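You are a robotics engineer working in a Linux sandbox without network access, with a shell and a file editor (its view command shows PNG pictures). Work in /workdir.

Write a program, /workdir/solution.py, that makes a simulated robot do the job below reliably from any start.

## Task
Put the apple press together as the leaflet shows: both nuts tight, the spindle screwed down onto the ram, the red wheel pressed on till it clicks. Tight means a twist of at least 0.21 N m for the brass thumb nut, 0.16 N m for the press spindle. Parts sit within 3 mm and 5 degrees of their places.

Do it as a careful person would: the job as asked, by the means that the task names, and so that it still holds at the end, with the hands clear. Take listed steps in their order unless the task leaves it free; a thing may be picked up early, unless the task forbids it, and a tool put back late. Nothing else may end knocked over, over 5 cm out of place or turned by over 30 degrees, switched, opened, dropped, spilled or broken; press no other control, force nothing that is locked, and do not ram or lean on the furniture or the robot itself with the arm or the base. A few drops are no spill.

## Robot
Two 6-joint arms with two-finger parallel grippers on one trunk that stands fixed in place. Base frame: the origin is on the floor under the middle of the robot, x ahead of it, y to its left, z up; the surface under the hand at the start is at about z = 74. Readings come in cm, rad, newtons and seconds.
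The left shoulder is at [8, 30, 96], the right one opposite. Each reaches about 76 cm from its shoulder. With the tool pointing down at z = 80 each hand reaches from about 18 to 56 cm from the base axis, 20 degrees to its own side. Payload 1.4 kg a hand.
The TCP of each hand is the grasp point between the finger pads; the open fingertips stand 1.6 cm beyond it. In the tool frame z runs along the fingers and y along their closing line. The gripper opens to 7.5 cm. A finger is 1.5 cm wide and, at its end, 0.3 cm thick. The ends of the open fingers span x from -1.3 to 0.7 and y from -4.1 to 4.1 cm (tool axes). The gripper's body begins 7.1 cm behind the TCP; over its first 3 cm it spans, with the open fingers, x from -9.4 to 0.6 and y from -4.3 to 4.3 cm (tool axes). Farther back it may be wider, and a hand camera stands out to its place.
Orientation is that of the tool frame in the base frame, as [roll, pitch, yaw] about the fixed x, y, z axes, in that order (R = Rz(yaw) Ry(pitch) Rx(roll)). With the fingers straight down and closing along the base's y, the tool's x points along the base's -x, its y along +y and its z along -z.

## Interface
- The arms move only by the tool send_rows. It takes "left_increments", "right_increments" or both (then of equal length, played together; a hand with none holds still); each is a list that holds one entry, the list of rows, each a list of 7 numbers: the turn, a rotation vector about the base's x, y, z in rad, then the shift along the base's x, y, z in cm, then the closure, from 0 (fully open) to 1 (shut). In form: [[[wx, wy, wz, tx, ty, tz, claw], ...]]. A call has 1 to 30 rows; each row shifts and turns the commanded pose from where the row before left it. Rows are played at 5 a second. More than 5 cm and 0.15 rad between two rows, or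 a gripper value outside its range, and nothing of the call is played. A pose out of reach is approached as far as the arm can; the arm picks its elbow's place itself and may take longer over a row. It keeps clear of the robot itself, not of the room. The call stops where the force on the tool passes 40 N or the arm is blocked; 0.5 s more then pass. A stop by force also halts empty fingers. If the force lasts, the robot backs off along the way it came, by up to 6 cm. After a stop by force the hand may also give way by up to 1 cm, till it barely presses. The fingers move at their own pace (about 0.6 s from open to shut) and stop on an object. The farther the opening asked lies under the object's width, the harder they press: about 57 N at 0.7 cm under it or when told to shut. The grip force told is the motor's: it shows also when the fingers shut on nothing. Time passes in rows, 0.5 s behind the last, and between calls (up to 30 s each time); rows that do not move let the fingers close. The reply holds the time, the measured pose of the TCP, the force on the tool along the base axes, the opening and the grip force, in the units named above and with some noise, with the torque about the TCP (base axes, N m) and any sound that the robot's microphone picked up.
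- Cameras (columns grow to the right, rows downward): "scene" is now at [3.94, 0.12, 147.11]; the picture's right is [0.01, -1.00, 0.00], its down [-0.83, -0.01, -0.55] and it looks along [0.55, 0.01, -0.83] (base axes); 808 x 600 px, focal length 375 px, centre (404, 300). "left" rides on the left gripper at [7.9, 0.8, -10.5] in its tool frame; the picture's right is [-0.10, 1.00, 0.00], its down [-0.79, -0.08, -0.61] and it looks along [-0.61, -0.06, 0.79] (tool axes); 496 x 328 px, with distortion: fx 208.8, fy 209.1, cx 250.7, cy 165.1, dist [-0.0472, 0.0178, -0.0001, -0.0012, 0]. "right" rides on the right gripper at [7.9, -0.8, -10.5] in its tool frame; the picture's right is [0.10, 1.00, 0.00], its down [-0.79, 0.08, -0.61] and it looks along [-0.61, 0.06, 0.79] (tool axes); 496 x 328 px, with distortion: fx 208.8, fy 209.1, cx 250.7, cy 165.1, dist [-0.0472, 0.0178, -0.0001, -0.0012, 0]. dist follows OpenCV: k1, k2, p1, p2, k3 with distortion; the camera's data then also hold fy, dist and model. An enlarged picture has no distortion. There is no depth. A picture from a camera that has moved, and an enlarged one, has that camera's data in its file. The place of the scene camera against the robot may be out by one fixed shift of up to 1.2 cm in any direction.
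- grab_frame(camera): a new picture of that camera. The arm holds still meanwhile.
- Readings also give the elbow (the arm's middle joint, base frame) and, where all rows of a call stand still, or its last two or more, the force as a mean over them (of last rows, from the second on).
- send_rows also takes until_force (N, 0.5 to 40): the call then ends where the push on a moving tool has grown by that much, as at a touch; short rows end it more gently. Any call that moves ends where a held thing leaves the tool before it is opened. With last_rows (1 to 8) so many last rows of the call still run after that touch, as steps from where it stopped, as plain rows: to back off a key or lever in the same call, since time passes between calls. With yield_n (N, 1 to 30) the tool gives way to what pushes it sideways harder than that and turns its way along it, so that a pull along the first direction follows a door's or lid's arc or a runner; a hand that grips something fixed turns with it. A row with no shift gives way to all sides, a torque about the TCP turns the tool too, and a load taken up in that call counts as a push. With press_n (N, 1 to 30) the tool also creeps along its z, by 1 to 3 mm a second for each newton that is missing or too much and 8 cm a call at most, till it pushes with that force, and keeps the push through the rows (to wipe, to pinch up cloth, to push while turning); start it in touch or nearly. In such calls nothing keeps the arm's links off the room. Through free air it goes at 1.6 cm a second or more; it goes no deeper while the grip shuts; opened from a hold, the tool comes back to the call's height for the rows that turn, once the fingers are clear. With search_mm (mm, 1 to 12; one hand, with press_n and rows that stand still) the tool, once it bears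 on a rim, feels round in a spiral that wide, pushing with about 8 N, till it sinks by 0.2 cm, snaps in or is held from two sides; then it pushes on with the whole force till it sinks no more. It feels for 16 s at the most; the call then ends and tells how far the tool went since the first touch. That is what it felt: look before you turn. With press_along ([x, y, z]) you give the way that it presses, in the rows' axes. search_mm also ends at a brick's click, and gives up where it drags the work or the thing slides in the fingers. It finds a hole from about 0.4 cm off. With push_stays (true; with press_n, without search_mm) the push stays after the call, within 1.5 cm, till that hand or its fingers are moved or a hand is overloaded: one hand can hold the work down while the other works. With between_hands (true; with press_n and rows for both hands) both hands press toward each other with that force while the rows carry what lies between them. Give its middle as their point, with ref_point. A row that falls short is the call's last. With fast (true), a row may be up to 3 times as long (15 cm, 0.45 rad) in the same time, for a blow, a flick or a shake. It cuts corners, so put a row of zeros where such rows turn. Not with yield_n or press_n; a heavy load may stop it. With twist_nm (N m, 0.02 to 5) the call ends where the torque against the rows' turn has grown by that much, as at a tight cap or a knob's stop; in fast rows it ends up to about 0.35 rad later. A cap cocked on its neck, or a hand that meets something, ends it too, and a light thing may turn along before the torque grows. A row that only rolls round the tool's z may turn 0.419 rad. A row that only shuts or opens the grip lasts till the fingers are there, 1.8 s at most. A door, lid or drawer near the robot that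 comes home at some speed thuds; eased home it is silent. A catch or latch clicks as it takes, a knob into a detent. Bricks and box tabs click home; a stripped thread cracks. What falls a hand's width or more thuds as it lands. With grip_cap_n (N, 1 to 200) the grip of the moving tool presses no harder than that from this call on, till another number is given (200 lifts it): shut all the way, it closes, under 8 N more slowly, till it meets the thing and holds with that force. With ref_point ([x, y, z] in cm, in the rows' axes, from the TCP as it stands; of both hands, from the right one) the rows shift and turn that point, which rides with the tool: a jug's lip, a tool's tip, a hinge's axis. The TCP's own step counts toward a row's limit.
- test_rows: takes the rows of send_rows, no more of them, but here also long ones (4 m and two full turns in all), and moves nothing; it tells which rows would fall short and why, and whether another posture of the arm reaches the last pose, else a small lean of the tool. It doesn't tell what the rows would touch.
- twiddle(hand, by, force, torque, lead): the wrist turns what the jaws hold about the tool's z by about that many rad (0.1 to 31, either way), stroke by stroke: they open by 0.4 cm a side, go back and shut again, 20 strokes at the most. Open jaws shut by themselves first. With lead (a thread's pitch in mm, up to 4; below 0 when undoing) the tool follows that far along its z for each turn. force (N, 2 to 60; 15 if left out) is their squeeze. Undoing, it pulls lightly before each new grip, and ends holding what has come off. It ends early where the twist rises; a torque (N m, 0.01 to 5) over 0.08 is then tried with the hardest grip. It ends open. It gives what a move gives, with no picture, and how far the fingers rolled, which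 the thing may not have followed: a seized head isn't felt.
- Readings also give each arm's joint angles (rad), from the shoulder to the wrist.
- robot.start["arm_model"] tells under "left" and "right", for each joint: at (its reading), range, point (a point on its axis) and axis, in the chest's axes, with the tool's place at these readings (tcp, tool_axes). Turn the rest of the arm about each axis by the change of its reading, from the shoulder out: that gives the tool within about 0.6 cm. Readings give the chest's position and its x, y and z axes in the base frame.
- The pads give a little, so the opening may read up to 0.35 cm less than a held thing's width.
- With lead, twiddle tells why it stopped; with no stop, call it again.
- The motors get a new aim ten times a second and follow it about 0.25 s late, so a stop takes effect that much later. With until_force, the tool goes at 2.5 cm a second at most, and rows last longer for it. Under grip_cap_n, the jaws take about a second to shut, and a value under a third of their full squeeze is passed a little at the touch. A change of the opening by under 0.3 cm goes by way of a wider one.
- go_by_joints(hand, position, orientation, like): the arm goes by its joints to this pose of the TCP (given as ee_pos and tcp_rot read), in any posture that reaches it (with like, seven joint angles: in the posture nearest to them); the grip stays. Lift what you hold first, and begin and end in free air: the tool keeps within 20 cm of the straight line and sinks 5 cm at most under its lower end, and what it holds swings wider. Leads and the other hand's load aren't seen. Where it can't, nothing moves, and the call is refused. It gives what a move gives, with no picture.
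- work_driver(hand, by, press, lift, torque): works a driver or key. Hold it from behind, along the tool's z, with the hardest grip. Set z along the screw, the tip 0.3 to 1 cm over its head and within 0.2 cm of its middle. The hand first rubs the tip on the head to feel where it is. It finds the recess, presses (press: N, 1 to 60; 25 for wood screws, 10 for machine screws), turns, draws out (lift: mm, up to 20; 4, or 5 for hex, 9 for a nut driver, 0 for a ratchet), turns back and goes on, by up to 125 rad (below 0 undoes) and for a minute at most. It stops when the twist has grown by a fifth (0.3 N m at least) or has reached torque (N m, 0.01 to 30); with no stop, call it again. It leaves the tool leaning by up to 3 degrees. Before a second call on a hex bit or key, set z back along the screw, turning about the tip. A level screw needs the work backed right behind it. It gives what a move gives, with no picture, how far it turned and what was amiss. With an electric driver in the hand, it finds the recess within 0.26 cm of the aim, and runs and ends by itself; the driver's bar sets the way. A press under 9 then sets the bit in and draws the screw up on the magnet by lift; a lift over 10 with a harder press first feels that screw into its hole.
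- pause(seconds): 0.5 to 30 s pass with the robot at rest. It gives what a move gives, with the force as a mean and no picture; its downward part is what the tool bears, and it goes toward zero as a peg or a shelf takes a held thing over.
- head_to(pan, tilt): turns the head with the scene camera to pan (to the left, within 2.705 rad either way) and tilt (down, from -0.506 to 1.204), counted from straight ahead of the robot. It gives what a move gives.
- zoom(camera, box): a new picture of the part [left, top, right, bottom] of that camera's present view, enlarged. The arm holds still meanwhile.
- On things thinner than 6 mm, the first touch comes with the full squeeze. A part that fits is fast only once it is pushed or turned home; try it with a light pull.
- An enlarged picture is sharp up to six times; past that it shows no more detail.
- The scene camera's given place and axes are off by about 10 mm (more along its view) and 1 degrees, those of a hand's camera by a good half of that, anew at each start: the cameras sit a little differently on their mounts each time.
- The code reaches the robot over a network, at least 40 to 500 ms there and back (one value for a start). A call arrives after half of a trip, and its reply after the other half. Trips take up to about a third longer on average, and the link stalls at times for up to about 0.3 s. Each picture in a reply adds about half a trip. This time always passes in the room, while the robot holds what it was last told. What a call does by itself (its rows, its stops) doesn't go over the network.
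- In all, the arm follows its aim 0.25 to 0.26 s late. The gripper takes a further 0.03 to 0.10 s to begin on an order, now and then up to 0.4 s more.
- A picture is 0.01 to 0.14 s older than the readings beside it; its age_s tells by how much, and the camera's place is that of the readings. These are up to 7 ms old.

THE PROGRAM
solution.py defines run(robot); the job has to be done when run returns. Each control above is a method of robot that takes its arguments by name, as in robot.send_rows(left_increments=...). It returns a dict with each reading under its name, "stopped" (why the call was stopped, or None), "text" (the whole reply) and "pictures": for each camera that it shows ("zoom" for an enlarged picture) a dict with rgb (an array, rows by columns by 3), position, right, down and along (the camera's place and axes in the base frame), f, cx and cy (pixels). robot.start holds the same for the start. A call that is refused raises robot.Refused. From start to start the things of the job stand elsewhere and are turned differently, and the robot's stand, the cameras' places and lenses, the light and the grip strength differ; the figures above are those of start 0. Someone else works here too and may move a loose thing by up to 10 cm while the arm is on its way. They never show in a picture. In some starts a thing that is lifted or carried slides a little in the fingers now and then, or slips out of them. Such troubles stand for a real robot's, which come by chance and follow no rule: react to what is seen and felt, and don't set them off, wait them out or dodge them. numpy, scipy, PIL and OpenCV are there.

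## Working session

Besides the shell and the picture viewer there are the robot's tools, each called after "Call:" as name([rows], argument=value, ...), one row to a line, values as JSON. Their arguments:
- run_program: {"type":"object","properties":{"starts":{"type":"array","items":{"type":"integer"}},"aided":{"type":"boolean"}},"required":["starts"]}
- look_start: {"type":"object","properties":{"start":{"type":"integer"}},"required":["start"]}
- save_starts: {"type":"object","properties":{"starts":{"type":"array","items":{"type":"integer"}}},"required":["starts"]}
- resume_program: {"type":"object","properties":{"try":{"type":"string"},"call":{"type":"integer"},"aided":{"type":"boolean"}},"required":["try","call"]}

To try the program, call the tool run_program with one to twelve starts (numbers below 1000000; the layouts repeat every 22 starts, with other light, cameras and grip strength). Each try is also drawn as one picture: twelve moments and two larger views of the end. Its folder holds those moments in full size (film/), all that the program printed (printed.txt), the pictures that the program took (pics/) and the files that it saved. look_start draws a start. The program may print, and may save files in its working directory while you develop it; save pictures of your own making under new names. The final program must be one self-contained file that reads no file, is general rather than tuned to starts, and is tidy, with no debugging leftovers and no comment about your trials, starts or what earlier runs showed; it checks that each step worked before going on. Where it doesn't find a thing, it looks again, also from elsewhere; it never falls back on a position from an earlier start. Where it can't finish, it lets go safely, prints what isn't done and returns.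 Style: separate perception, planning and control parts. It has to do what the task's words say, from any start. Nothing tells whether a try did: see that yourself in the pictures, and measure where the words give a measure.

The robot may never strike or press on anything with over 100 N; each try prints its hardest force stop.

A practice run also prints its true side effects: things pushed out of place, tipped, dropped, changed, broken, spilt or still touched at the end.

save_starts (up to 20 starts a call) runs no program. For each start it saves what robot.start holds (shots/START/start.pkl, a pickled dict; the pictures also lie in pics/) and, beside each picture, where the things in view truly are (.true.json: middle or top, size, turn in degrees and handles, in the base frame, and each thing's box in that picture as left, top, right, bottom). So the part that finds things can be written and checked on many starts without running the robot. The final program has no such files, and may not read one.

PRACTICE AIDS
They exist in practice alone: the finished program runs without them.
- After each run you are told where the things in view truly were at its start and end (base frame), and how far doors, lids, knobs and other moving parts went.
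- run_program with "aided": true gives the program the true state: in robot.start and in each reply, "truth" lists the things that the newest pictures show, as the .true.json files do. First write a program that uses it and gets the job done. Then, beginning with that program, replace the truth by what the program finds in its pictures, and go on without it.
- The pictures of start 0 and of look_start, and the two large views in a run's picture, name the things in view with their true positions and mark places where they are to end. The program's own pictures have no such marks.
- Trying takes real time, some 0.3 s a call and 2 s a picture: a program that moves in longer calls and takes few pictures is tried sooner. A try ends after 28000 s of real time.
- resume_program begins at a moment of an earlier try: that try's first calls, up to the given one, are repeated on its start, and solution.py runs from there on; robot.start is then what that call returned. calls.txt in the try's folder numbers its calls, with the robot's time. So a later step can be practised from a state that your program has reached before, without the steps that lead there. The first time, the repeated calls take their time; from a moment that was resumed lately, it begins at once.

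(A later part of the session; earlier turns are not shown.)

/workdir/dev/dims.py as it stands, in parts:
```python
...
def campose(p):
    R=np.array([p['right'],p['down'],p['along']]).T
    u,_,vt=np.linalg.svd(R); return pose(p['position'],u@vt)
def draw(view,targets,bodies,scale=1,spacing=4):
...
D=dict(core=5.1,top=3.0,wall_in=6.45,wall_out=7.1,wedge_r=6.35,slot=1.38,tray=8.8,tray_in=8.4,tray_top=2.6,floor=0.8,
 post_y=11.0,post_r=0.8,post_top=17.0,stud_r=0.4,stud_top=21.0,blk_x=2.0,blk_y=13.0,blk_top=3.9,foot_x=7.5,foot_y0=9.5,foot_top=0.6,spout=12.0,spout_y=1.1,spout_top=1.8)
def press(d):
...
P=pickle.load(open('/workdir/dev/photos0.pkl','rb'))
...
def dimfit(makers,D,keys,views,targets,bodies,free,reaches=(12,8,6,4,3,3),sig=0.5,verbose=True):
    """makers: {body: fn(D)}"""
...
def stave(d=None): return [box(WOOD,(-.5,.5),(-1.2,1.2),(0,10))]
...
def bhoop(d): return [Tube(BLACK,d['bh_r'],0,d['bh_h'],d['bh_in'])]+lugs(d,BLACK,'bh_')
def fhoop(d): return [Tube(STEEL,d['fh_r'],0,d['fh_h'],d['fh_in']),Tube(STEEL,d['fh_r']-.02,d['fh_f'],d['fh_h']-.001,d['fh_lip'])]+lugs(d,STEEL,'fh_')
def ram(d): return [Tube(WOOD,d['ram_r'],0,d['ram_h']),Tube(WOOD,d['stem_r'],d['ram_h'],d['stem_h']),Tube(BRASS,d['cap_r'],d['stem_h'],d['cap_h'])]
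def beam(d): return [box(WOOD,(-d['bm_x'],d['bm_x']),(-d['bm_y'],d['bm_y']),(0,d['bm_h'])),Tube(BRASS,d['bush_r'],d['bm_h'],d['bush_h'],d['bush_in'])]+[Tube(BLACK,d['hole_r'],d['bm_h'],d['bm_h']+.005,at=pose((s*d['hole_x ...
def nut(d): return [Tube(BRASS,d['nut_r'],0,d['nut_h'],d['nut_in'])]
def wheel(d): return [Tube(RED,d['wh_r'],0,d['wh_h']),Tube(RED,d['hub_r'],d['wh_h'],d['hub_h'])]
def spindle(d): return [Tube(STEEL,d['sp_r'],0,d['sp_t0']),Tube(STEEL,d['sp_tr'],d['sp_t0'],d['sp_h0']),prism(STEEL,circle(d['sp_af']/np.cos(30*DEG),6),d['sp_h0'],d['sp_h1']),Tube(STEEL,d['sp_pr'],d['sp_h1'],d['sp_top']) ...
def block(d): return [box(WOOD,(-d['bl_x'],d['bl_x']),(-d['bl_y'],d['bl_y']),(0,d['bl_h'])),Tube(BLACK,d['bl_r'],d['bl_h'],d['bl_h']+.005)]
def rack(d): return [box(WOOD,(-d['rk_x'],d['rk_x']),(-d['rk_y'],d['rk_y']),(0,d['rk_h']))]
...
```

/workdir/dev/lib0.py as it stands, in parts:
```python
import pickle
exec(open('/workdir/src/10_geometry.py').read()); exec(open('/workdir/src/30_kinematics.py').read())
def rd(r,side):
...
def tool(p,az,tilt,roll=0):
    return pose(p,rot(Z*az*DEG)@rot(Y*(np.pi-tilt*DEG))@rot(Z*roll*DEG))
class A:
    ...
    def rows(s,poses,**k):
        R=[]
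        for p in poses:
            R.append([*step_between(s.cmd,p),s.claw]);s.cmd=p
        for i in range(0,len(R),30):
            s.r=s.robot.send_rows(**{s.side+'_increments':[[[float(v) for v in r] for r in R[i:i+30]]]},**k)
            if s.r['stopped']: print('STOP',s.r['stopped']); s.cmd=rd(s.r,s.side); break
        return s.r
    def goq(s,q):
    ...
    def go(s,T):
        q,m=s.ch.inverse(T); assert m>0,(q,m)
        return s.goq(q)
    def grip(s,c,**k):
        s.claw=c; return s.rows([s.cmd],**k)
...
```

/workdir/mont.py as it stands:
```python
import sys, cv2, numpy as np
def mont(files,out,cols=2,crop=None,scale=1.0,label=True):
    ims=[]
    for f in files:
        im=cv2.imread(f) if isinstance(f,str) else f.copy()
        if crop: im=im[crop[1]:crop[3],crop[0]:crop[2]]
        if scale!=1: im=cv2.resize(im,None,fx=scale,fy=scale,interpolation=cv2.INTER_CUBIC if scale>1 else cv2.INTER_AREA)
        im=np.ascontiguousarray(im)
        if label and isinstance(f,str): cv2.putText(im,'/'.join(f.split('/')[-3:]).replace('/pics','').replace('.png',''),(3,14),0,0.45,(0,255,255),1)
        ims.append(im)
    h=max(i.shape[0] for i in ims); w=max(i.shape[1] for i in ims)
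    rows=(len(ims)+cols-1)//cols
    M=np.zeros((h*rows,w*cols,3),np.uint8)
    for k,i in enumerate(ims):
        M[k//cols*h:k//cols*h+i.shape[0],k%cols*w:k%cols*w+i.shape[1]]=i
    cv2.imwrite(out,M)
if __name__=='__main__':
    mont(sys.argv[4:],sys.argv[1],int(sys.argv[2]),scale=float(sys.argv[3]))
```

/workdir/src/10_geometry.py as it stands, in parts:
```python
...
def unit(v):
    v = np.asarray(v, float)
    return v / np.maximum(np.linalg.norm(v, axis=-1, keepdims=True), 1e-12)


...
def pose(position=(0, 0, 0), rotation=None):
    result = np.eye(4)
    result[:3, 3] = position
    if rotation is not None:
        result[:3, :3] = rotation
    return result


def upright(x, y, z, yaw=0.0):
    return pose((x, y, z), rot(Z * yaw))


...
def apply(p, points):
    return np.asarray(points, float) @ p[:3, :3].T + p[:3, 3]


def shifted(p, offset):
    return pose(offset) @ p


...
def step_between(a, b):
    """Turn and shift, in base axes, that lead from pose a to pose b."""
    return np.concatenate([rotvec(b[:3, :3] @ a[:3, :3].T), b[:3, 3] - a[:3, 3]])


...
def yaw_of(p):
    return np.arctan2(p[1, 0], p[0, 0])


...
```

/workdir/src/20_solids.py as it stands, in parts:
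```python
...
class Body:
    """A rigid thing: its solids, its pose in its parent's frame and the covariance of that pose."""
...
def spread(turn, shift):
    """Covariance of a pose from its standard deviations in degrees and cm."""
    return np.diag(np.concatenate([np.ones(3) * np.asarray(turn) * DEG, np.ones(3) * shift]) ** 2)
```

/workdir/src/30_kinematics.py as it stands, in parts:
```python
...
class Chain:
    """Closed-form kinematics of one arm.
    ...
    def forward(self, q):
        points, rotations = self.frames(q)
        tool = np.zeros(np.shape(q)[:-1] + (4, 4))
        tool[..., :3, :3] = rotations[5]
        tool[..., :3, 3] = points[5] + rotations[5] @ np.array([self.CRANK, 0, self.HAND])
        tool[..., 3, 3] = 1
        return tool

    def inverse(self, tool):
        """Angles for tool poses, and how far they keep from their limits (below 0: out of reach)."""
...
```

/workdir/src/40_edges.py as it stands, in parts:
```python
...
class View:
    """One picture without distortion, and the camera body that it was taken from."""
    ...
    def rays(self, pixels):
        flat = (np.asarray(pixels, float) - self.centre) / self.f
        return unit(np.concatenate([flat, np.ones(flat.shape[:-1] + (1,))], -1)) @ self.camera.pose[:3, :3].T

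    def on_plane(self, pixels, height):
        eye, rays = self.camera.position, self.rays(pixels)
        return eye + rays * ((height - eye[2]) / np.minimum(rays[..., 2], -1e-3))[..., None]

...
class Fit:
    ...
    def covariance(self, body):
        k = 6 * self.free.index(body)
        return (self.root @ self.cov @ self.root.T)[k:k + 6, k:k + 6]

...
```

View /workdir/v/a.png

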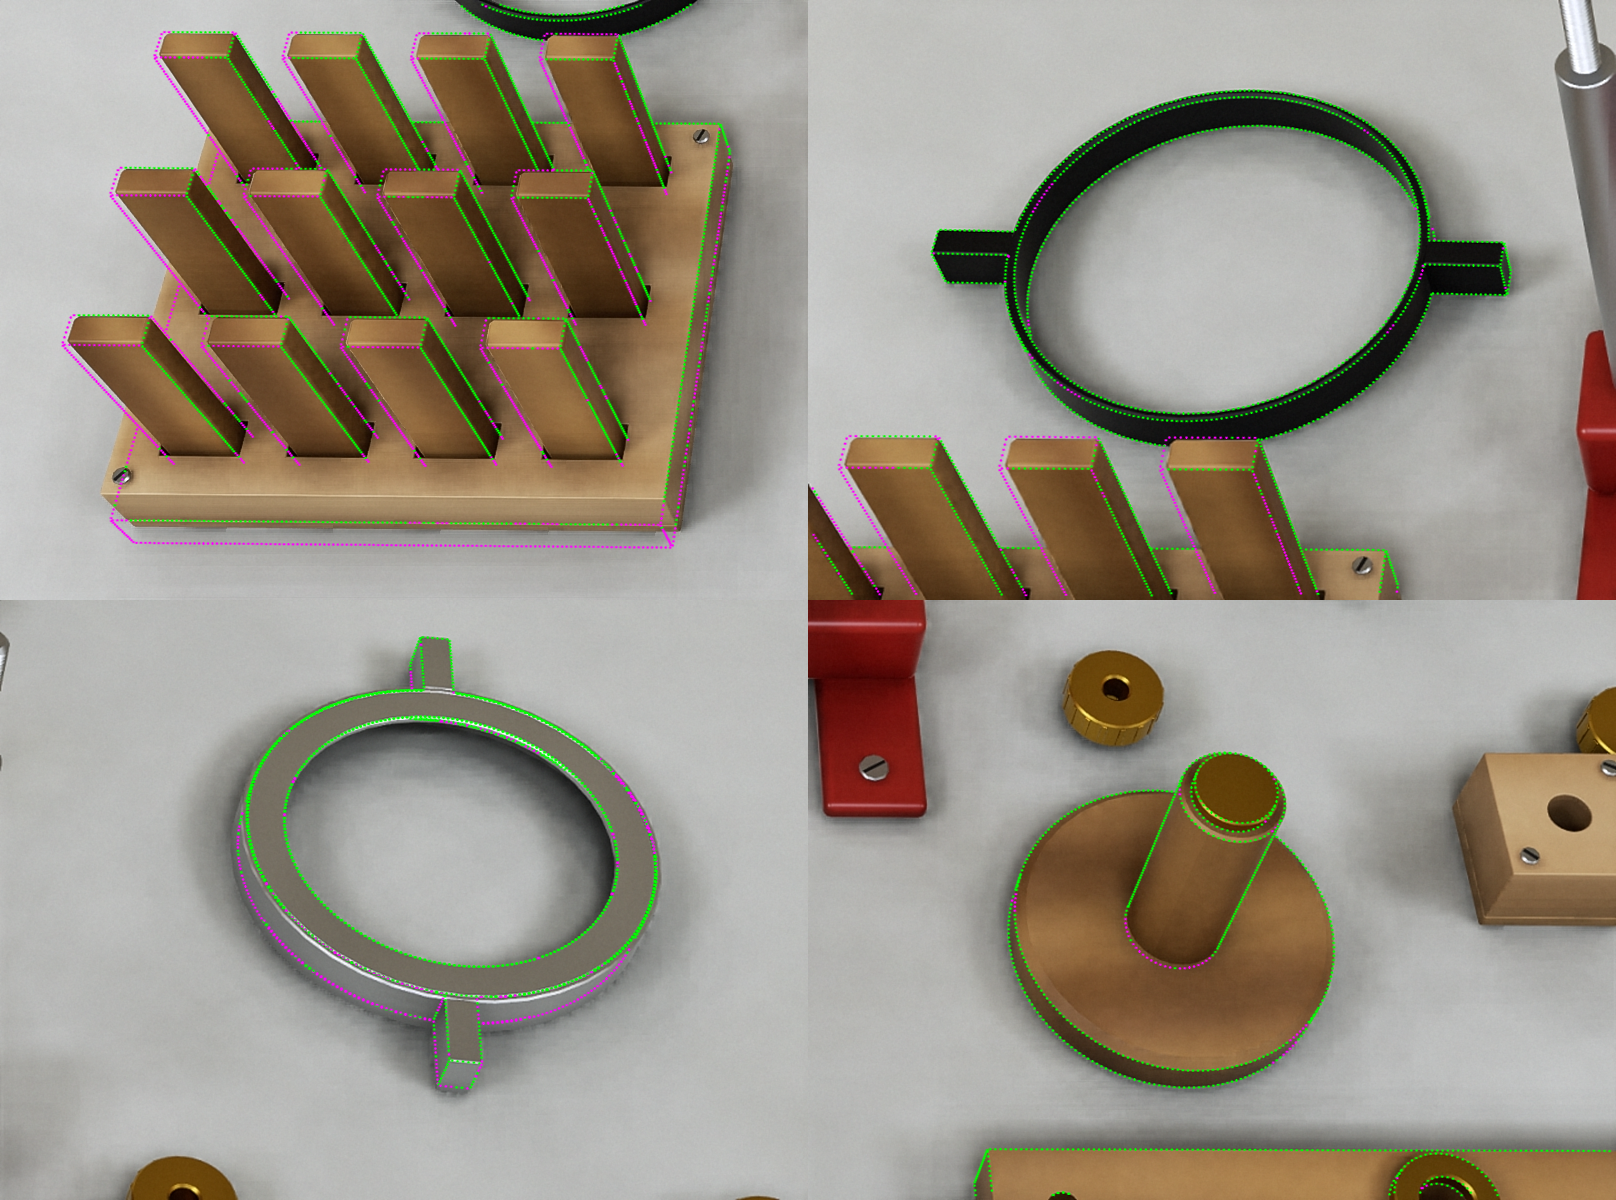

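```bash
cd /workdir; cat > dev/t3.py <<'EOF'
exec(open('/workdir/dev/dims.py').read())
cam=Body('cam',[],campose(P[1]),cov=spread(1.2,1.2))
V={i:View(P[i],cam) for i in range(9)}
D.update(rk_x=7.1,rk_y=9.4,rk_h=2.7,bh_in=6.35,fh_in=6.35,fh_lip=5.25,top=5.0,tray_top=4.4,floor=3.,blk_top=3.2,post_y=10.8,post_top=18.2,stud_top=22.2,foot_x=6.9,blk_y=12.6,foot_y0=9.2,blk_x=1.8,tray=8.7,tray_in=8.3,spout_top=4,core=5.05,wall_in=6.3,wall_out=6.9,wedge_r=6.2)
st=[Body('s',stave(),upright(x,y,74.6)) for x in (34.3,39.5,44.7) for y in (20.7,24.9,29.1,33.3)]
tb=spread((0,0,.4),(.04,.04,0))
bh=Body('bh',bhoop(D),upright(58.7,24.9,74,89*DEG),cov=tb);fh=Body('fh',fhoop(D),upright(63.2,-29.2,74,173*DEG),cov=tb)
rm=Body('ram',ram(D),upright(40.4,-19.7,74),cov=tb);bm=Body('beam',beam(D),upright(30.8,-25.8,74,90*DEG),cov=tb)
rk=Body('rack',rack(D),upright(39.5,27,74))
T=st+[bh,fh,rm,bm];B=T+[rk,table]
f=Fit([V[0]],T,B,[cam]);print(step_between(f.start[0],cam.local))
cam.cov=spread(.5,.5)
f2=Fit([V[i] for i in (2,3,4,5,6)],T,B,[cam,bh,fh,rm,bm]);print(step_between(f.start[0],cam.local),np.array(list(f2.support.values())))
v=V[1]
for n,p,z in [('footL front bottom',(125,717),74),('footR front bottom',(878,722),74),('footL back top',(248,384),74.6),('spindle',(670,310),74)]:
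    print(n,v.on_plane(np.array(p)/1.2,z))
def onx(v,p,x):
    r=v.rays(np.array(p));e=cam.position;return e+r*(x-e[0])/r[0]
for n,p in [('plate',(504,455)),('plateL',(351,455)),('trayL',(246,465)),('postL',(134,210)),('studL',(117,104)),('postR',(880,213)),('studR',(900,108)),('postbase',(182,487))]: print(n,onx(v,np.array(p)/1.2,52))
print('sp top',onx(v,np.array((686,113))/1.2,62.8))
print('nut',V[5].on_plane((305,88),75.2),V[7].on_plane((207,295),75.2),'wheel',V[7].on_plane((540,70),76.3),'block',V[7].on_plane((132,395),78))
print('rack',[V[2].on_plane(p,76.6) for p in [(103,495),(665,500),(721,125)]],V[2].on_plane((678,531),74))
pickle.dump((cam.local,D),open('/workdir/dev/cam0.pkl','wb'))
mont([draw(V[i],T+[rk],B) for i in (2,4)],'/workdir/v/a.png',2)
EOF
python3 dev/t3.py
```

```text
[ 0.007 -0.002 -0.001 -0.318  0.236 -2.223]
[ 0.01  -0.005  0.    -0.642 -0.146 -2.109] [0.758 0.913 0.76  0.762 0.637 0.874 0.879 0.75  0.628 0.85  0.944 0.888 0.97  0.914 0.903 0.943]
footL front bottom [45.176 12.518 74.   ]
footR front bottom [ 45.183 -12.735  74.   ]
footL back top [58.954  9.18  74.6  ]
spindle [63.053 -6.386 74.   ]
plate [52.    -0.168 79.676]
plateL [52.     4.912 79.632]
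trayL [52.     8.453 79.043]
postL [52.    10.699 91.541]
studL [52.    10.651 95.858]
postR [ 52.    -11.039  91.526]
studR [ 52.    -11.027  95.79 ]
postbase [52.   10.73 77.77]
sp top [62.8   -6.27  84.611]
nut [ 49.509 -19.21   75.2  ] [ 48.204 -36.213  75.2  ] wheel [ 55.704 -47.64   76.3  ] block [ 43.118 -31.934  78.   ]
rack [array([32.307, 36.22 , 76.6  ]), array([32.31 , 17.767, 76.6  ]), array([46.797, 17.779, 76.6  ])] [32.307 17.85  74.   ]
```

```bash
cd /workdir; cat > dev/t4.py <<'EOF'
exec(open('/workdir/dev/dims.py').read())
cl,D=pickle.load(open('/workdir/dev/cam0.pkl','rb'))
cam=Body('cam',[],cl,cov=spread(.3,.5))
V={i:View(P[i],cam) for i in range(9)}
D.update(rk_x=7.2,rk_y=9.2,rk_h=2.6,top=5.65,tray_top=5.0,floor=3.6,blk_top=3.7,post_top=17.5,stud_top=21.8,tray=8.6,tray_in=8.2,spout_top=4.6,spout=11.6)
st=[Body('s',stave(),upright(x,y,74.6)) for x in (34.3,39.5,44.7) for y in (20.7,24.9,29.1,33.3)]
tb=spread((0,0,.4),(.04,.04,0));tl=spread((0,0,3),(.3,.3,0))
bh=Body('bh',bhoop(D),upright(58.7,24.9,74,89*DEG),cov=tb);fh=Body('fh',fhoop(D),upright(63.2,-29.2,74,173*DEG),cov=tb)
rm=Body('ram',ram(D),upright(40.4,-19.7,74),cov=tb);bm=Body('beam',beam(D),upright(30.8,-25.8,74,90*DEG),cov=tb)
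rk=Body('rack',rack(D),upright(39.5,27,74));pr=Body('press',press(D),upright(52,-.1,74),cov=tl)
n1=Body('n',nut(D),upright(49.5,-19.2,74),cov=tl);n2=Body('n',nut(D),upright(48.2,-36.2,74),cov=tl);wh=Body('w',wheel(D),upright(55.7,-47.6,74),cov=tl)
bl=Body('bl',block(D),upright(43.1,-31.9,74),cov=tl);sp=Body('sp',spindle(D),upright(62.9,-6.3,74,30*DEG),cov=spread((0,0,10),(.3,.3,0)))
T=st+[bh,fh,rm,bm,rk,pr,n1,n2,wh,bl,sp];B=T+[table]
for b,i in ((pr,1),(n1,5),(n2,7),(wh,7),(bl,7),(sp,8)):
    f=Fit([V[i]],[b],B,[b]);print(b.name,b.position,yaw_of(b.pose)/DEG,f.support[b])
groups=[(19,20),(23,24),(27,28),(33,34),(37,38),(41,),(45,),(49,),(53,54),(57,58,59),(31,)]
cams=[]
for g in groups:
    c=Body('c',[],campose(P[g[0]]),cov=spread(3,1.));cams.append(c)
    for i in g: V[i]=View(P[i],c)
    f=Fit([V[i] for i in g],T,B,[c]);s=step_between(f.start[0],c.local);print(g,s[:3]/DEG,s[3:],sum(f.seen.values()))
    c.cov=spread(1,.5)
mk={bh:bhoop,fh:fhoop,rm:ram,bm:beam,rk:rack,pr:press,n1:nut,n2:nut,wh:wheel,bl:block,sp:spindle}
keys=[k for k in D if k not in('bh_l0','fh_l0','fh_in','floor')]
dimfit(mk,D,keys,[V[i] for i in V if i],T,B,[cam,bh,fh,rm,bm,pr,n1,n2,wh,bl,sp]+cams,reaches=(8,6,4,3),sig=.25)
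for b in (pr,n1,n2,wh,bl,sp): print(b.name,b.position,yaw_of(b.pose)/DEG)
print(step_between(campose(P[1]),cam.local))
pickle.dump((cam.local,D,[c.local for c in cams],[b.local for b in T]),open('/workdir/dev/cam1.pkl','wb'))
mont([draw(V[i],T,B,1 if i<9 else 1.63) for i in (1,27,45,7,57,38)],'/workdir/v/a.png',2)
EOF
time python3 dev/t4.py
```

```text
press [52.276 -0.109 74.   ] 0.1619881631015115 0.7973913043478261
n [ 49.518 -19.3    74.   ] 3.0243748046035285e-11 0.9894736842105263
n [ 48.162 -36.23   74.   ] -4.6273739148173334e-11 0.9540229885057471
w [ 55.613 -47.63   74.   ] 3.157445339163265e-09 0.9169960474308301
bl [ 43.136 -31.935  74.   ] 0.07632489556963541 0.6962025316455697
sp [62.922 -6.286 74.   ] 25.74379728735284 0.9368932038834952
(19, 20) [ 2.959  3.277 -0.629] [ 1.024  0.224 -0.376] 1350
(23, 24) [ 2.985  2.498 -0.482] [ 1.045  0.644 -1.249] 1192
(27, 28) [ 3.392  2.18  -0.313] [ 1.069  0.84  -1.482] 1000
(33, 34) [-1.88   2.544  3.692] [ 2.509 -0.99  -0.658] 1352
(37, 38) [-2.991  1.913  3.356] [ 2.778 -1.025 -0.623] 1055
(41,) [0.817 0.661 2.935] [ 1.239  1.267 -0.   ] 436
(45,) [ 0.077 -0.153  3.013] [ 2.65   0.775 -1.292] 510
(49,) [-1.131 -0.422  1.882] [ 1.732 -0.604 -0.388] 350
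(53, 54) [-0.839  3.799  2.936] [ 2.099 -0.872 -0.458] 425
(57, 58, 59) [-0.958  1.224  1.322] [ 1.362  1.226 -0.723] 722
(31,) [0.683 4.12  0.322] [ 0.662 -0.044 -0.058] 228
support 0.89 core=5.082(2), top=5.935(7), wall_in=6.137(4), wall_out=6.758(3), wedge_r=6.161(6), slot=1.233(3), tray=8.577(4), tray_in=8.100(4), tray_top=5.188(7), post_y=10.811(4), post_r=0.793(2), post_top=17.449(10), stud_r=0.359(3), stud_top=21.654(16), blk_x=1.848(6), blk_y=12.540(5), blk_top=3.729(10), foot_x=6.890(6), foot_y0=9.291(5), foot_top=0.634(10), spout=11.592(20), spout_y=1.082(14), spout_top=4.677(30), bh_r=6.609(4), bh_in=6.345(4), bh_h=1.450(7), bh_lug=8.998(9), bh_w=0.469(6), bh_l1=1.503(11), fh_r=6.614(3), fh_h=1.492(7), fh_f=1.484(8), fh_lip=5.195(4), fh_lug=8.960(15), fh_w=0.486(6), fh_l1=1.509(15), ram_r=4.894(3), ram_h=1.404(9), stem_r=1.479(3), stem_h=9.203(12), cap_r=1.159(6), cap_h=9.698(12), bm_x=12.804(8), bm_y=1.803(3), bm_h=2.532(11), bush_r=1.483(5), bush_h=3.069(13), bush_in=0.775(8), hole_r=0.470(5), hole_x=10.804(9), nut_r=1.555(4), nut_h=1.543(9), nut_in=0.420(9), wh_r=3.981(5), wh_h=0.792(11), hub_r=1.589(5), hub_h=2.355(13), sp_r=0.544(6), sp_t0=3.382(41), sp_tr=0.677(6), sp_h0=7.302(16), sp_af=1.379(4), sp_h1=8.911(11), sp_pr=0.448(6), sp_top=10.229(14), bl_x=2.196(4), bl_y=2.185(4), bl_h=3.301(8), bl_r=0.653(7), rk_x=7.169(5), rk_y=9.239(5), rk_h=2.785(10)
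press [52.049 -0.078 74.   ] -0.0091759589628216
n [ 49.213 -19.071  74.   ] -1.8847235288805925e-09
n [ 47.916 -35.892  74.   ] 1.4264417428431565e-10
w [ 55.512 -47.421  74.   ] 4.182068657275221e-08
bl [ 43.524 -32.1    74.   ] -0.12048575495517087
sp [63.175 -6.256 74.   ] 24.99120998557114
[ 0.008 -0.003 -0.001 -0.345  0.131 -2.339]
real	2m15.011s
user	2m22.050s
sys	0m0.796s
```

View /workdir/v/a.png

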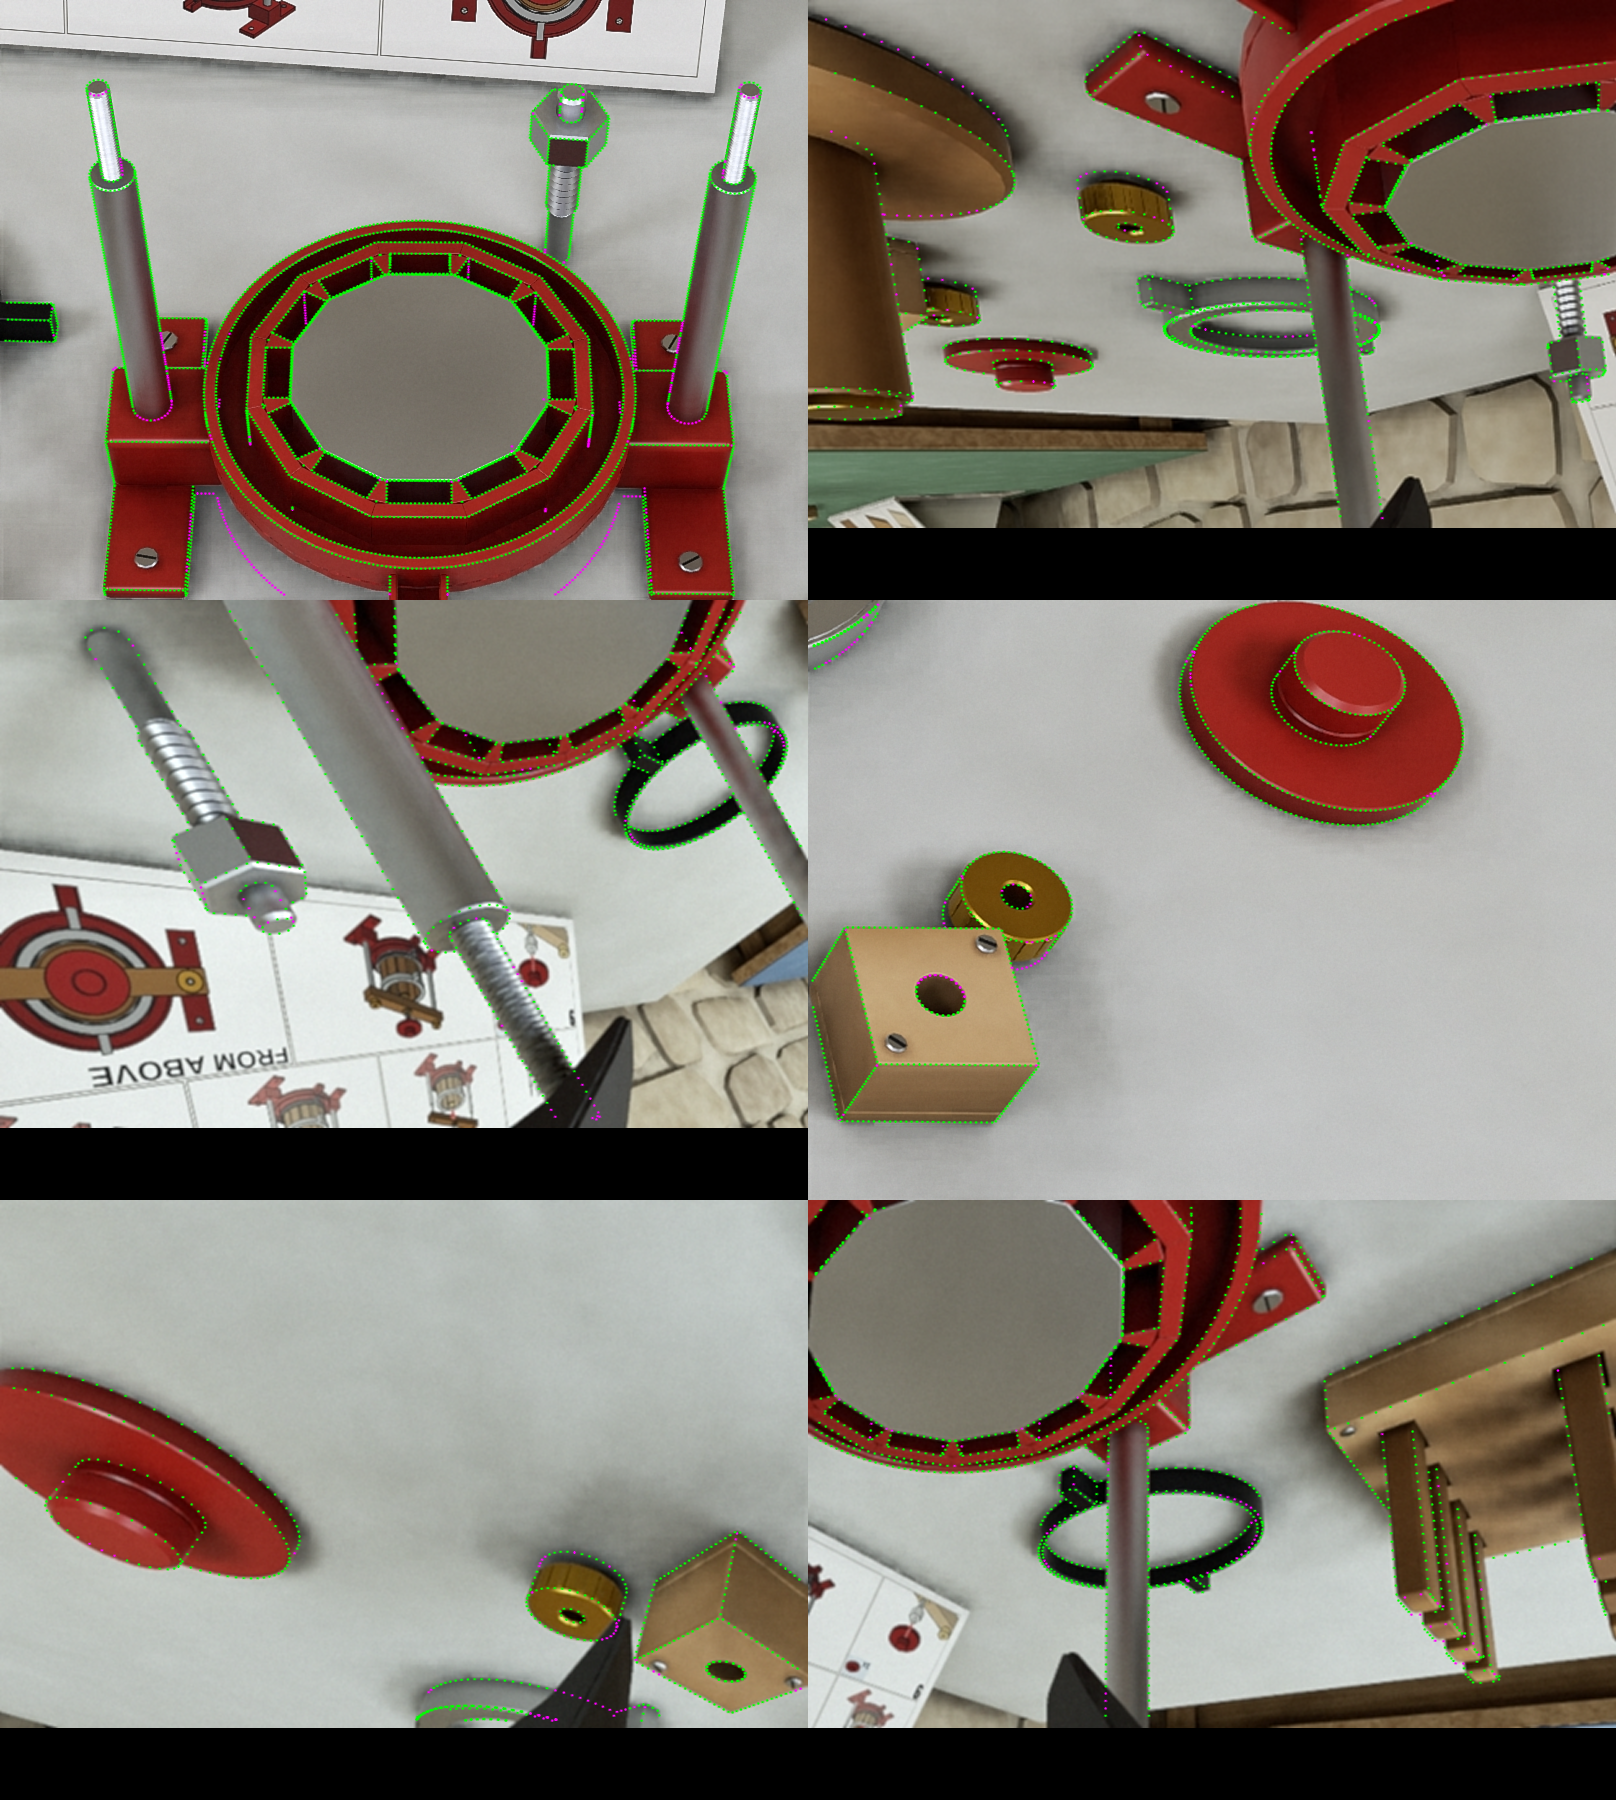

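```bash
cd /workdir; sed -i "s#^exec(open('/workdir/src/10_geometry.py').read()); #exec(open('/workdir/src/10_geometry.py').read()); exec(open('/workdir/src/20_solids.py').read()); #" dev/lib0.py; cat > solution.py <<'EOF'
exec(open('/workdir/dev/lib0.py').read())
def run(robot):
    st=robot.start
    L=A(robot,'left',st);R=A(robot,'right',st)
    out=[]
    def keep(tag,r,cam,a):
        p=dict(r['pictures'][cam]);p['tag']=tag;p['side']=a.side;p['T']=a.pose();p['cmd']=a.cmd;p['w']=a.r[a.side+'_width'];p['F']=a.r[a.side+'_ft_force'];p['M']=a.r[a.side+'_wrist_torque'];out.append(p);return p
    sc=st['pictures']['scene']
    def px(P,p=sc):
        d=np.array(P)-p['position'];return np.array([p['cx']+p['f']*(d@p['right'])/(d@p['along']),p['cy']+p['f']*(d@p['down'])/(d@p['along'])])
    def sz(tag,P,half,a):
        c=px(P);keep(tag,robot.zoom(camera='scene',box=[float(c[0]-half*1.346),float(c[1]-half),float(c[0]+half*1.346),float(c[1]+half)]),'zoom',a)
    def hand(tag,a,b=[0,0,496,328]): keep(tag,robot.zoom(camera=a.side,box=b),'zoom',a)
    for a,sg in ((L,1),(R,-1)):
        a.go(shifted(a.cmd,Z*8)); a.goq([sg*1.3,0.0,1.3,1.2,0,0])
    rng=np.random.default_rng(1)
    for a,sg in ((L,1),(R,-1)):
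        a.goq([sg*.1,0.0,1.3,1.2,0,0])
        a.go(tool((38,sg*10,104),0,-20))
        for c in (0,.3,.6,.85,1):
            a.grip(c); hand('finger',a,[40,110,456,328]); hand('tip',a,[165,115,335,227])
        a.grip(0)
        n=0
        while n<30:
            q=np.array([-sg*rng.uniform(-.3,.9),rng.uniform(-.2,1.0),rng.uniform(.5,2.3),rng.uniform(-.8,1.45),rng.uniform(-1.2,1.2),rng.uniform(-1.9,1.9)])
            T=a.ch.forward(q);cam=apply(T,(7.9,0,-10.5));al=T[:3,:3]@(-.61,0,.79);dn=T[:3,:3]@(-.79,0,-.61)
            d=unit(np.array([52,0,80])-cam)
            if d@unit(al-.3*dn)<.85 or T[0,3]>62: continue
            q0=a.ch.inverse(a.cmd)[0];Ts=a.ch.forward(q0+np.linspace(0,1,20)[:,None]*(q-q0))
            pts=np.array([apply(t,[(0,4,1.6),(0,-4,1.6),(9.5,0,-11),(-9,6,-7),(-9,-6,-7),(0,6,-7),(0,-6,-7)]) for t in Ts])
            if pts[...,2].min()<99 or pts[...,0].max()>66 or (sg*pts[...,1]).min()<-22: continue
            a.goq(q);a.rows([a.cmd]*2);hand('cal',a);n+=1
            if n%3==0: sz('ext',apply(T,(0,0,-8)),100,a)
        a.goq([sg*.1,0.0,1.3,1.2,0,0]);a.goq([sg*1.3,0.0,1.3,1.2,0,0])
    pickle.dump(out,open('photos.pkl','wb'))
EOF
```

```text
(no output)
```

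Call:
run_program(starts=[0])

```text
start 0: the program crashed; ended at 11 s after 5 calls; force stops 0; side effects: none; picture: runs/005_start0/film.png
truly, at the start (base frame, cm): oak stave middle [34.3, 33.3, 79.6], turned -90.0 degrees; oak stave middle [34.3, 29.1, 79.6], turned -90.0 degrees; oak stave middle [34.3, 24.9, 79.6], turned -90.0 degrees; oak stave middle [34.3, 20.7, 79.6], turned -90.0 degrees; oak stave middle [39.5, 33.3, 79.6], turned -90.0 degrees; oak stave middle [39.5, 29.1, 79.6], turned -90.0 degrees; oak stave middle [39.5, 24.9, 79.6], turned -90.0 degrees; oak stave middle [39.5, 20.7, 79.6], turned -90.0 degrees; oak stave middle [44.7, 33.3, 79.6], turned -90.0 degrees; oak stave middle [44.7, 29.1, 79.6], turned -90.0 degrees; oak stave middle [44.7, 24.9, 79.6], turned -90.0 degrees; oak stave middle [44.7, 20.7, 79.6], turned -90.0 degrees; black hoop middle [58.7, 24.9, 74.8], turned 89.0 degrees; flanged hoop middle [63.2, -29.2, 74.8], turned 173.0 degrees; pressing ram middle [40.4, -19.7, 78.9], turned 99.0 degrees; cross beam middle [30.8, -25.8, 75.6], turned -90.0 degrees
truly, at the end (base frame, cm): oak stave middle [34.3, 33.3, 79.6], turned -90.0 degrees; oak stave middle [34.3, 29.1, 79.6], turned -90.0 degrees; oak stave middle [34.3, 24.9, 79.6], turned -90.0 degrees; oak stave middle [34.3, 20.7, 79.6], turned -90.0 degrees; oak stave middle [39.5, 33.3, 79.6], turned -90.0 degrees; oak stave middle [39.5, 29.1, 79.6], turned -90.0 degrees; oak stave middle [39.5, 24.9, 79.6], turned -90.0 degrees; oak stave middle [39.5, 20.7, 79.6], turned -90.0 degrees; oak stave middle [44.7, 33.3, 79.6], turned -90.0 degrees; oak stave middle [44.7, 29.1, 79.6], turned -90.0 degrees; oak stave middle [44.7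, 24.9, 79.6], turned -90.0 degrees; oak stave middle [44.7, 20.7, 79.6], turned -90.0 degrees; black hoop middle [58.7, 24.9, 74.8], turned 89.0 degrees; flanged hoop middle [63.2, -29.2, 74.8], turned 173.0 degrees; pressing ram middle [40.4, -19.7, 78.9], turned 99.0 degrees; cross beam middle [30.8, -25.8, 75.6], turned -90.0 degrees
Traceback (most recent call last):
  File "solution.py", line 19, in run
    a.go(tool((38,sg*10,104),0,-20))
    ~~~~^^^^^^^^^^^^^^^^^^^^^^^^^^^^
  File "<string>", line 28, in go
AssertionError: (array([-0.44606589,  1.01241395,  0.2402    ,  2.2062432 , -0.14809498,
       -0.42233191]), np.float64(-0.6703532006412061))
```

```bash
cd /workdir; d=$(ls -d runs/* | tail -1); cp $d/photos.pkl dev/photos1.pkl; cat > dev/t5.py <<'EOF'
exec(open('/workdir/dev/dims.py').read())
cl,D,_,locs=pickle.load(open('/workdir/dev/cam1.pkl','rb'))
S=[stave()]*12+[bhoop(D),fhoop(D),ram(D),beam(D),rack(D),press(D),nut(D),nut(D),wheel(D),block(D),spindle(D)]
T=[Body('b',s,l) for s,l in zip(S,locs)];B=T+[table]
Q=pickle.load(open('/workdir/dev/photos1.pkl','rb'))
for i,p in enumerate(Q):
    if p['tag']!='cal': continue
    c=Body('c',[],campose(p),cov=spread(3.5,1.3));v=View(p,c)
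    f=Fit([v],T,B,[c]);p['true']=c.local;p['seen']=sum(f.seen.values());p['sup']=f.support[T[17]]
    p['Ttrue']=c.local@inv(campose(p))@p['T']
    s=step_between(p['T'],p['Ttrue'])
    if i%4==0: print(i,p['side'],p['seen'],'%.2f'%p['sup'],s[:3]/DEG,s[3:],np.sqrt(np.diag(f.covariance(c)))[3:])
pickle.dump(Q,open('/workdir/dev/photos1.pkl','wb'))
mont([Q[i]['rgb'][...,::-1] for i in (0,1,4,5,8,9)],'/workdir/v/a.png',2,scale=1.6)
EOF
python3 dev/t5.py
```

```text
cp: cannot stat 'runs/005_start0/photos.pkl': No such file or directory
Traceback (most recent call last):
  File "/workdir/dev/t5.py", line 5, in <module>
    Q=pickle.load(open('/workdir/dev/photos1.pkl','rb'))
                  ~~~~^^^^^^^^^^^^^^^^^^^^^^^^^^^^^^^^^
FileNotFoundError: [Errno 2] No such file or directory: '/workdir/dev/photos1.pkl'
```

View /workdir/v/a.png

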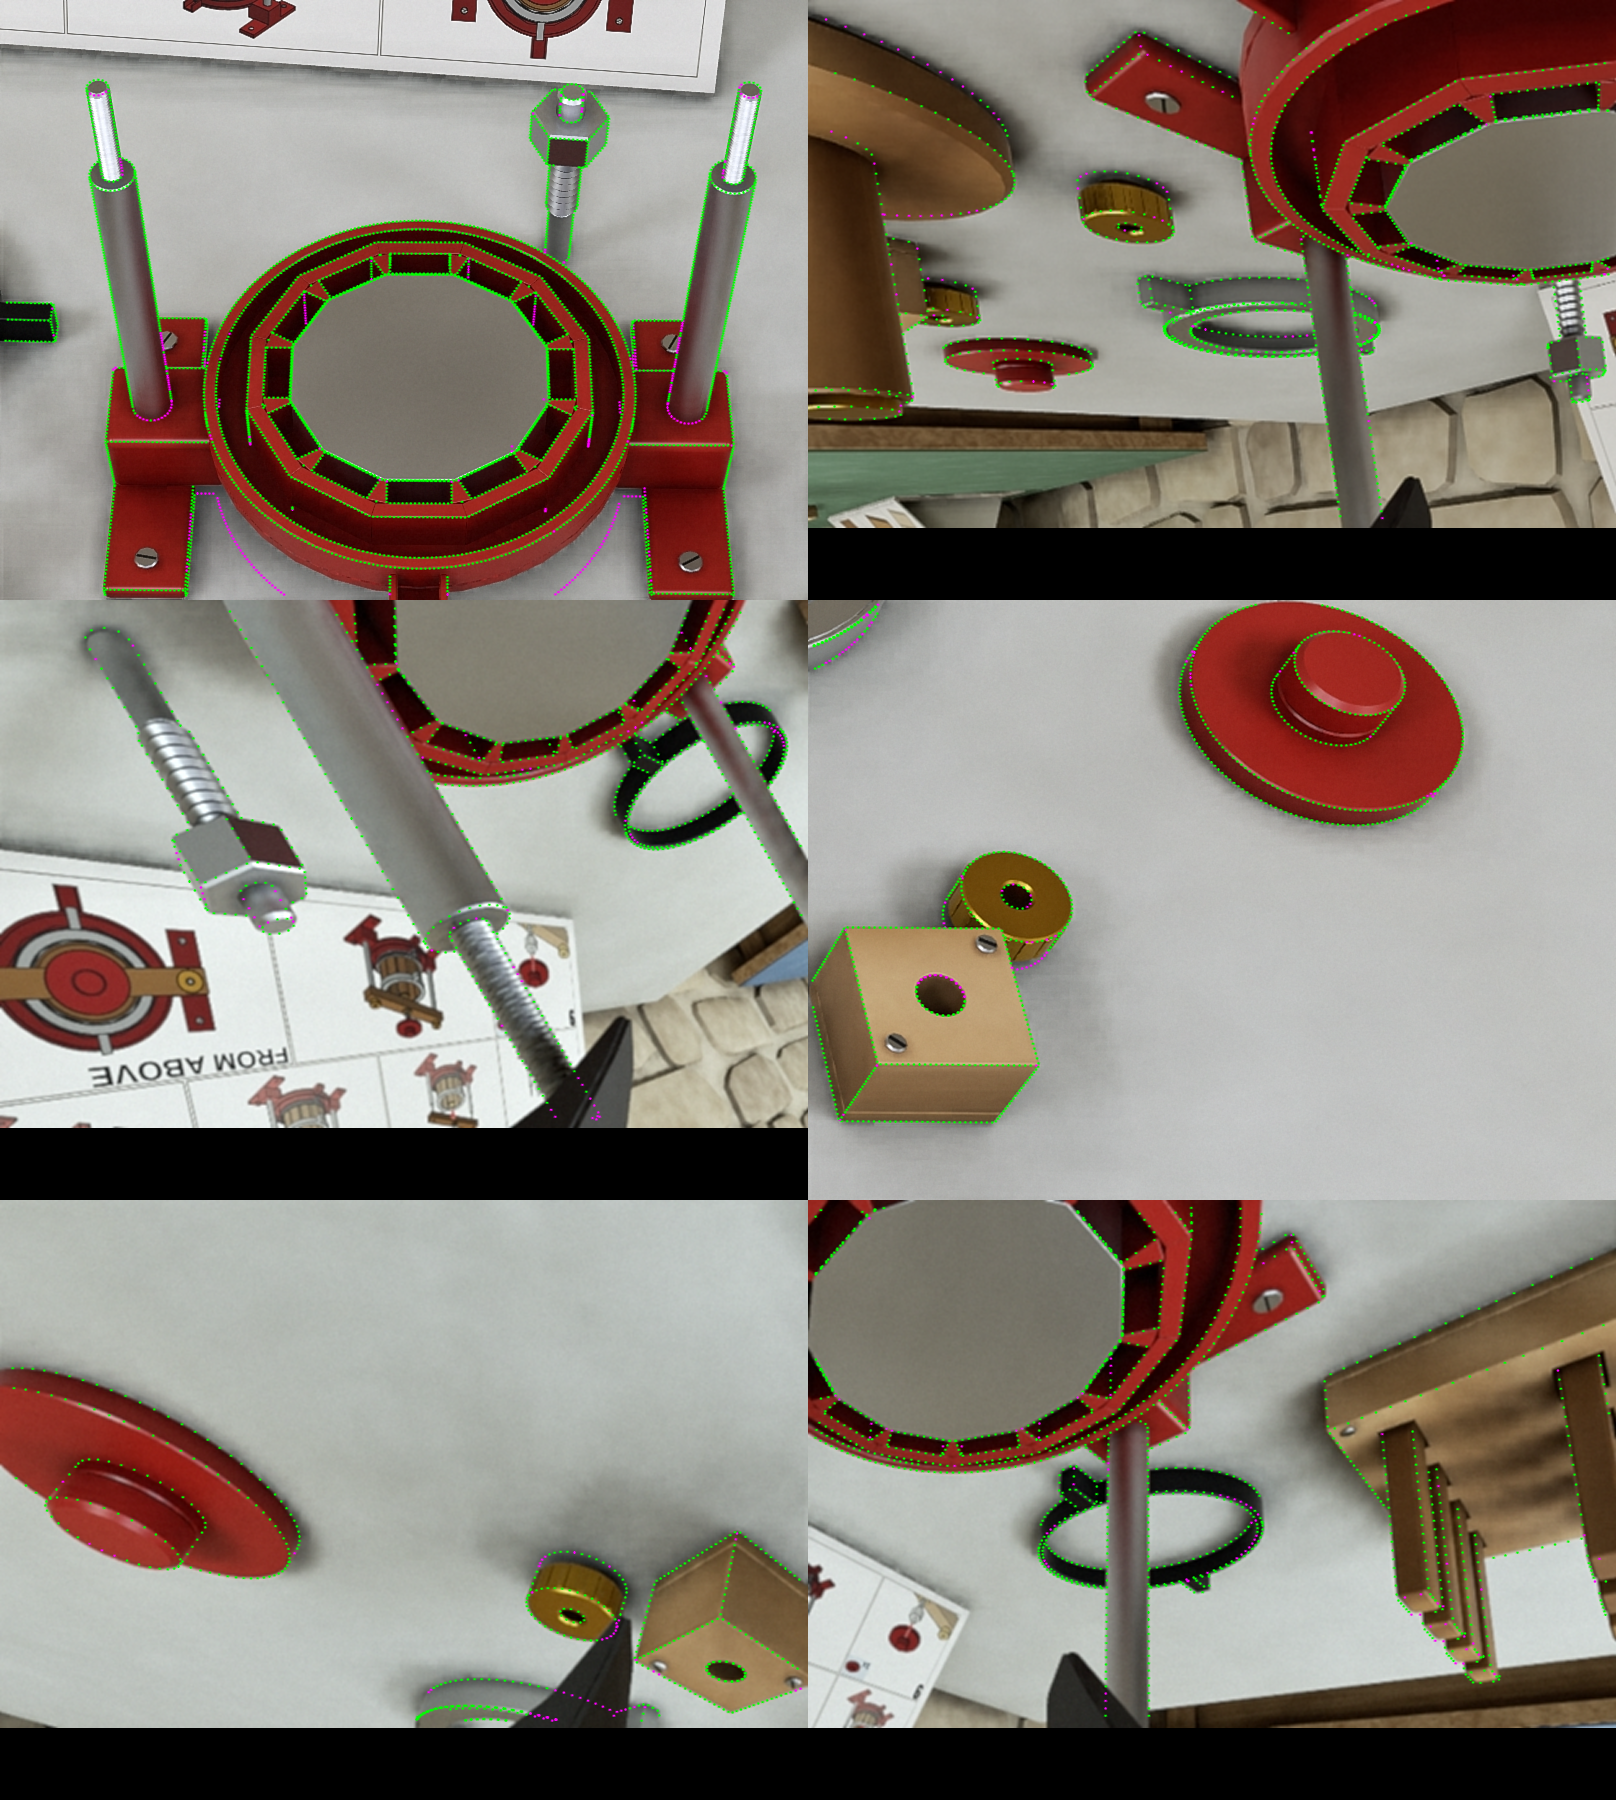

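```bash
cd /workdir; python3 - <<'EOF'
s=open('solution.py').read()
s=s.replace("""        a.goq([sg*.1,0.0,1.3,1.2,0,0])
        a.go(tool((38,sg*10,104),0,-20))""","""        a.go(tool((32,sg*52,96),0,0)); a.go(tool((30,sg*52,84),0,-12))""")
s=s.replace("        a.grip(0)\n","        a.grip(0);a.go(tool((32,sg*52,96),0,0));a.goq([sg*.1,0.0,1.3,1.2,0,0])\n")
open('solution.py','w').write(s)
EOF
python3 -c "
exec(open('dev/lib0.py').read())
s=pickle.load(open('shots/0/start.pkl','rb'))
L=Chain(s['arm_model']['left'],np.array([0,0,96.]))
for a in [((32,52,96),0,0),((30,52,84),0,-12)]: print(a,L.inverse(tool(*a)))
"
```

```text
((32, 52, 96), 0, 0) (array([ 6.26445194e-01,  4.00918500e-01,  1.42104210e+00,  1.31963206e+00,
       -7.17972038e-17,  6.26445194e-01]), np.float64(0.21625794336193405))
((30, 52, 84), 0, -12) (array([0.60578564, 0.61298002, 1.64716381, 1.05443559, 0.1186649 ,
       0.59548424]), np.float64(0.4814544129745455))
```

Call:
run_program(starts=[0])

```text
start 0: the program ran to its end; ended at 346 s after 248 calls; force stops 0; side effects: none; picture: runs/006_start0/film.png
truly, at the start (base frame, cm): oak stave middle [34.3, 33.3, 79.6], turned -90.0 degrees; oak stave middle [34.3, 29.1, 79.6], turned -90.0 degrees; oak stave middle [34.3, 24.9, 79.6], turned -90.0 degrees; oak stave middle [34.3, 20.7, 79.6], turned -90.0 degrees; oak stave middle [39.5, 33.3, 79.6], turned -90.0 degrees; oak stave middle [39.5, 29.1, 79.6], turned -90.0 degrees; oak stave middle [39.5, 24.9, 79.6], turned -90.0 degrees; oak stave middle [39.5, 20.7, 79.6], turned -90.0 degrees; oak stave middle [44.7, 33.3, 79.6], turned -90.0 degrees; oak stave middle [44.7, 29.1, 79.6], turned -90.0 degrees; oak stave middle [44.7, 24.9, 79.6], turned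 -90.0 degrees; oak stave middle [44.7, 20.7, 79.6], turned -90.0 degrees; black hoop middle [58.7, 24.9, 74.8], turned 89.0 degrees; flanged hoop middle [63.2, -29.2, 74.8], turned 173.0 degrees; pressing ram middle [40.4, -19.7, 78.9], turned 99.0 degrees; cross beam middle [30.8, -25.8, 75.6], turned -90.0 degrees
truly, at the end (base frame, cm): oak stave middle [34.3, 33.3, 79.6], turned -90.0 degrees; oak stave middle [34.3, 29.1, 79.6], turned -90.0 degrees; oak stave middle [34.3, 24.9, 79.6], turned -90.0 degrees; oak stave middle [34.3, 20.7, 79.6], turned -90.0 degrees; oak stave middle [39.5, 33.3, 79.6], turned -90.0 degrees; oak stave middle [39.5, 29.1, 79.6], turned -90.0 degrees; oak stave middle [39.5, 24.9, 79.6], turned -90.0 degrees; oak stave middle [39.5, 20.7, 79.6], turned -90.0 degrees; oak stave middle [44.7, 33.3, 79.6], turned -90.0 degrees; oak stave middle [44.7, 29.1, 79.6], turned -90.0 degrees; oak stave middle [44.7, 24.9, 79.6], turned -90.0 degrees; oak stave middle [44.7, 20.7, 79.6], turned -90.0 degrees; black hoop middle [58.7, 24.9, 74.8], turned 89.0 degrees; flanged hoop middle [63.2, -29.2, 74.8], turned 173.0 degrees; pressing ram middle [40.4, -19.7, 78.9], turned 99.0 degrees; cross beam middle [30.8, -25.8, 75.6], turned -90.0 degrees
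```

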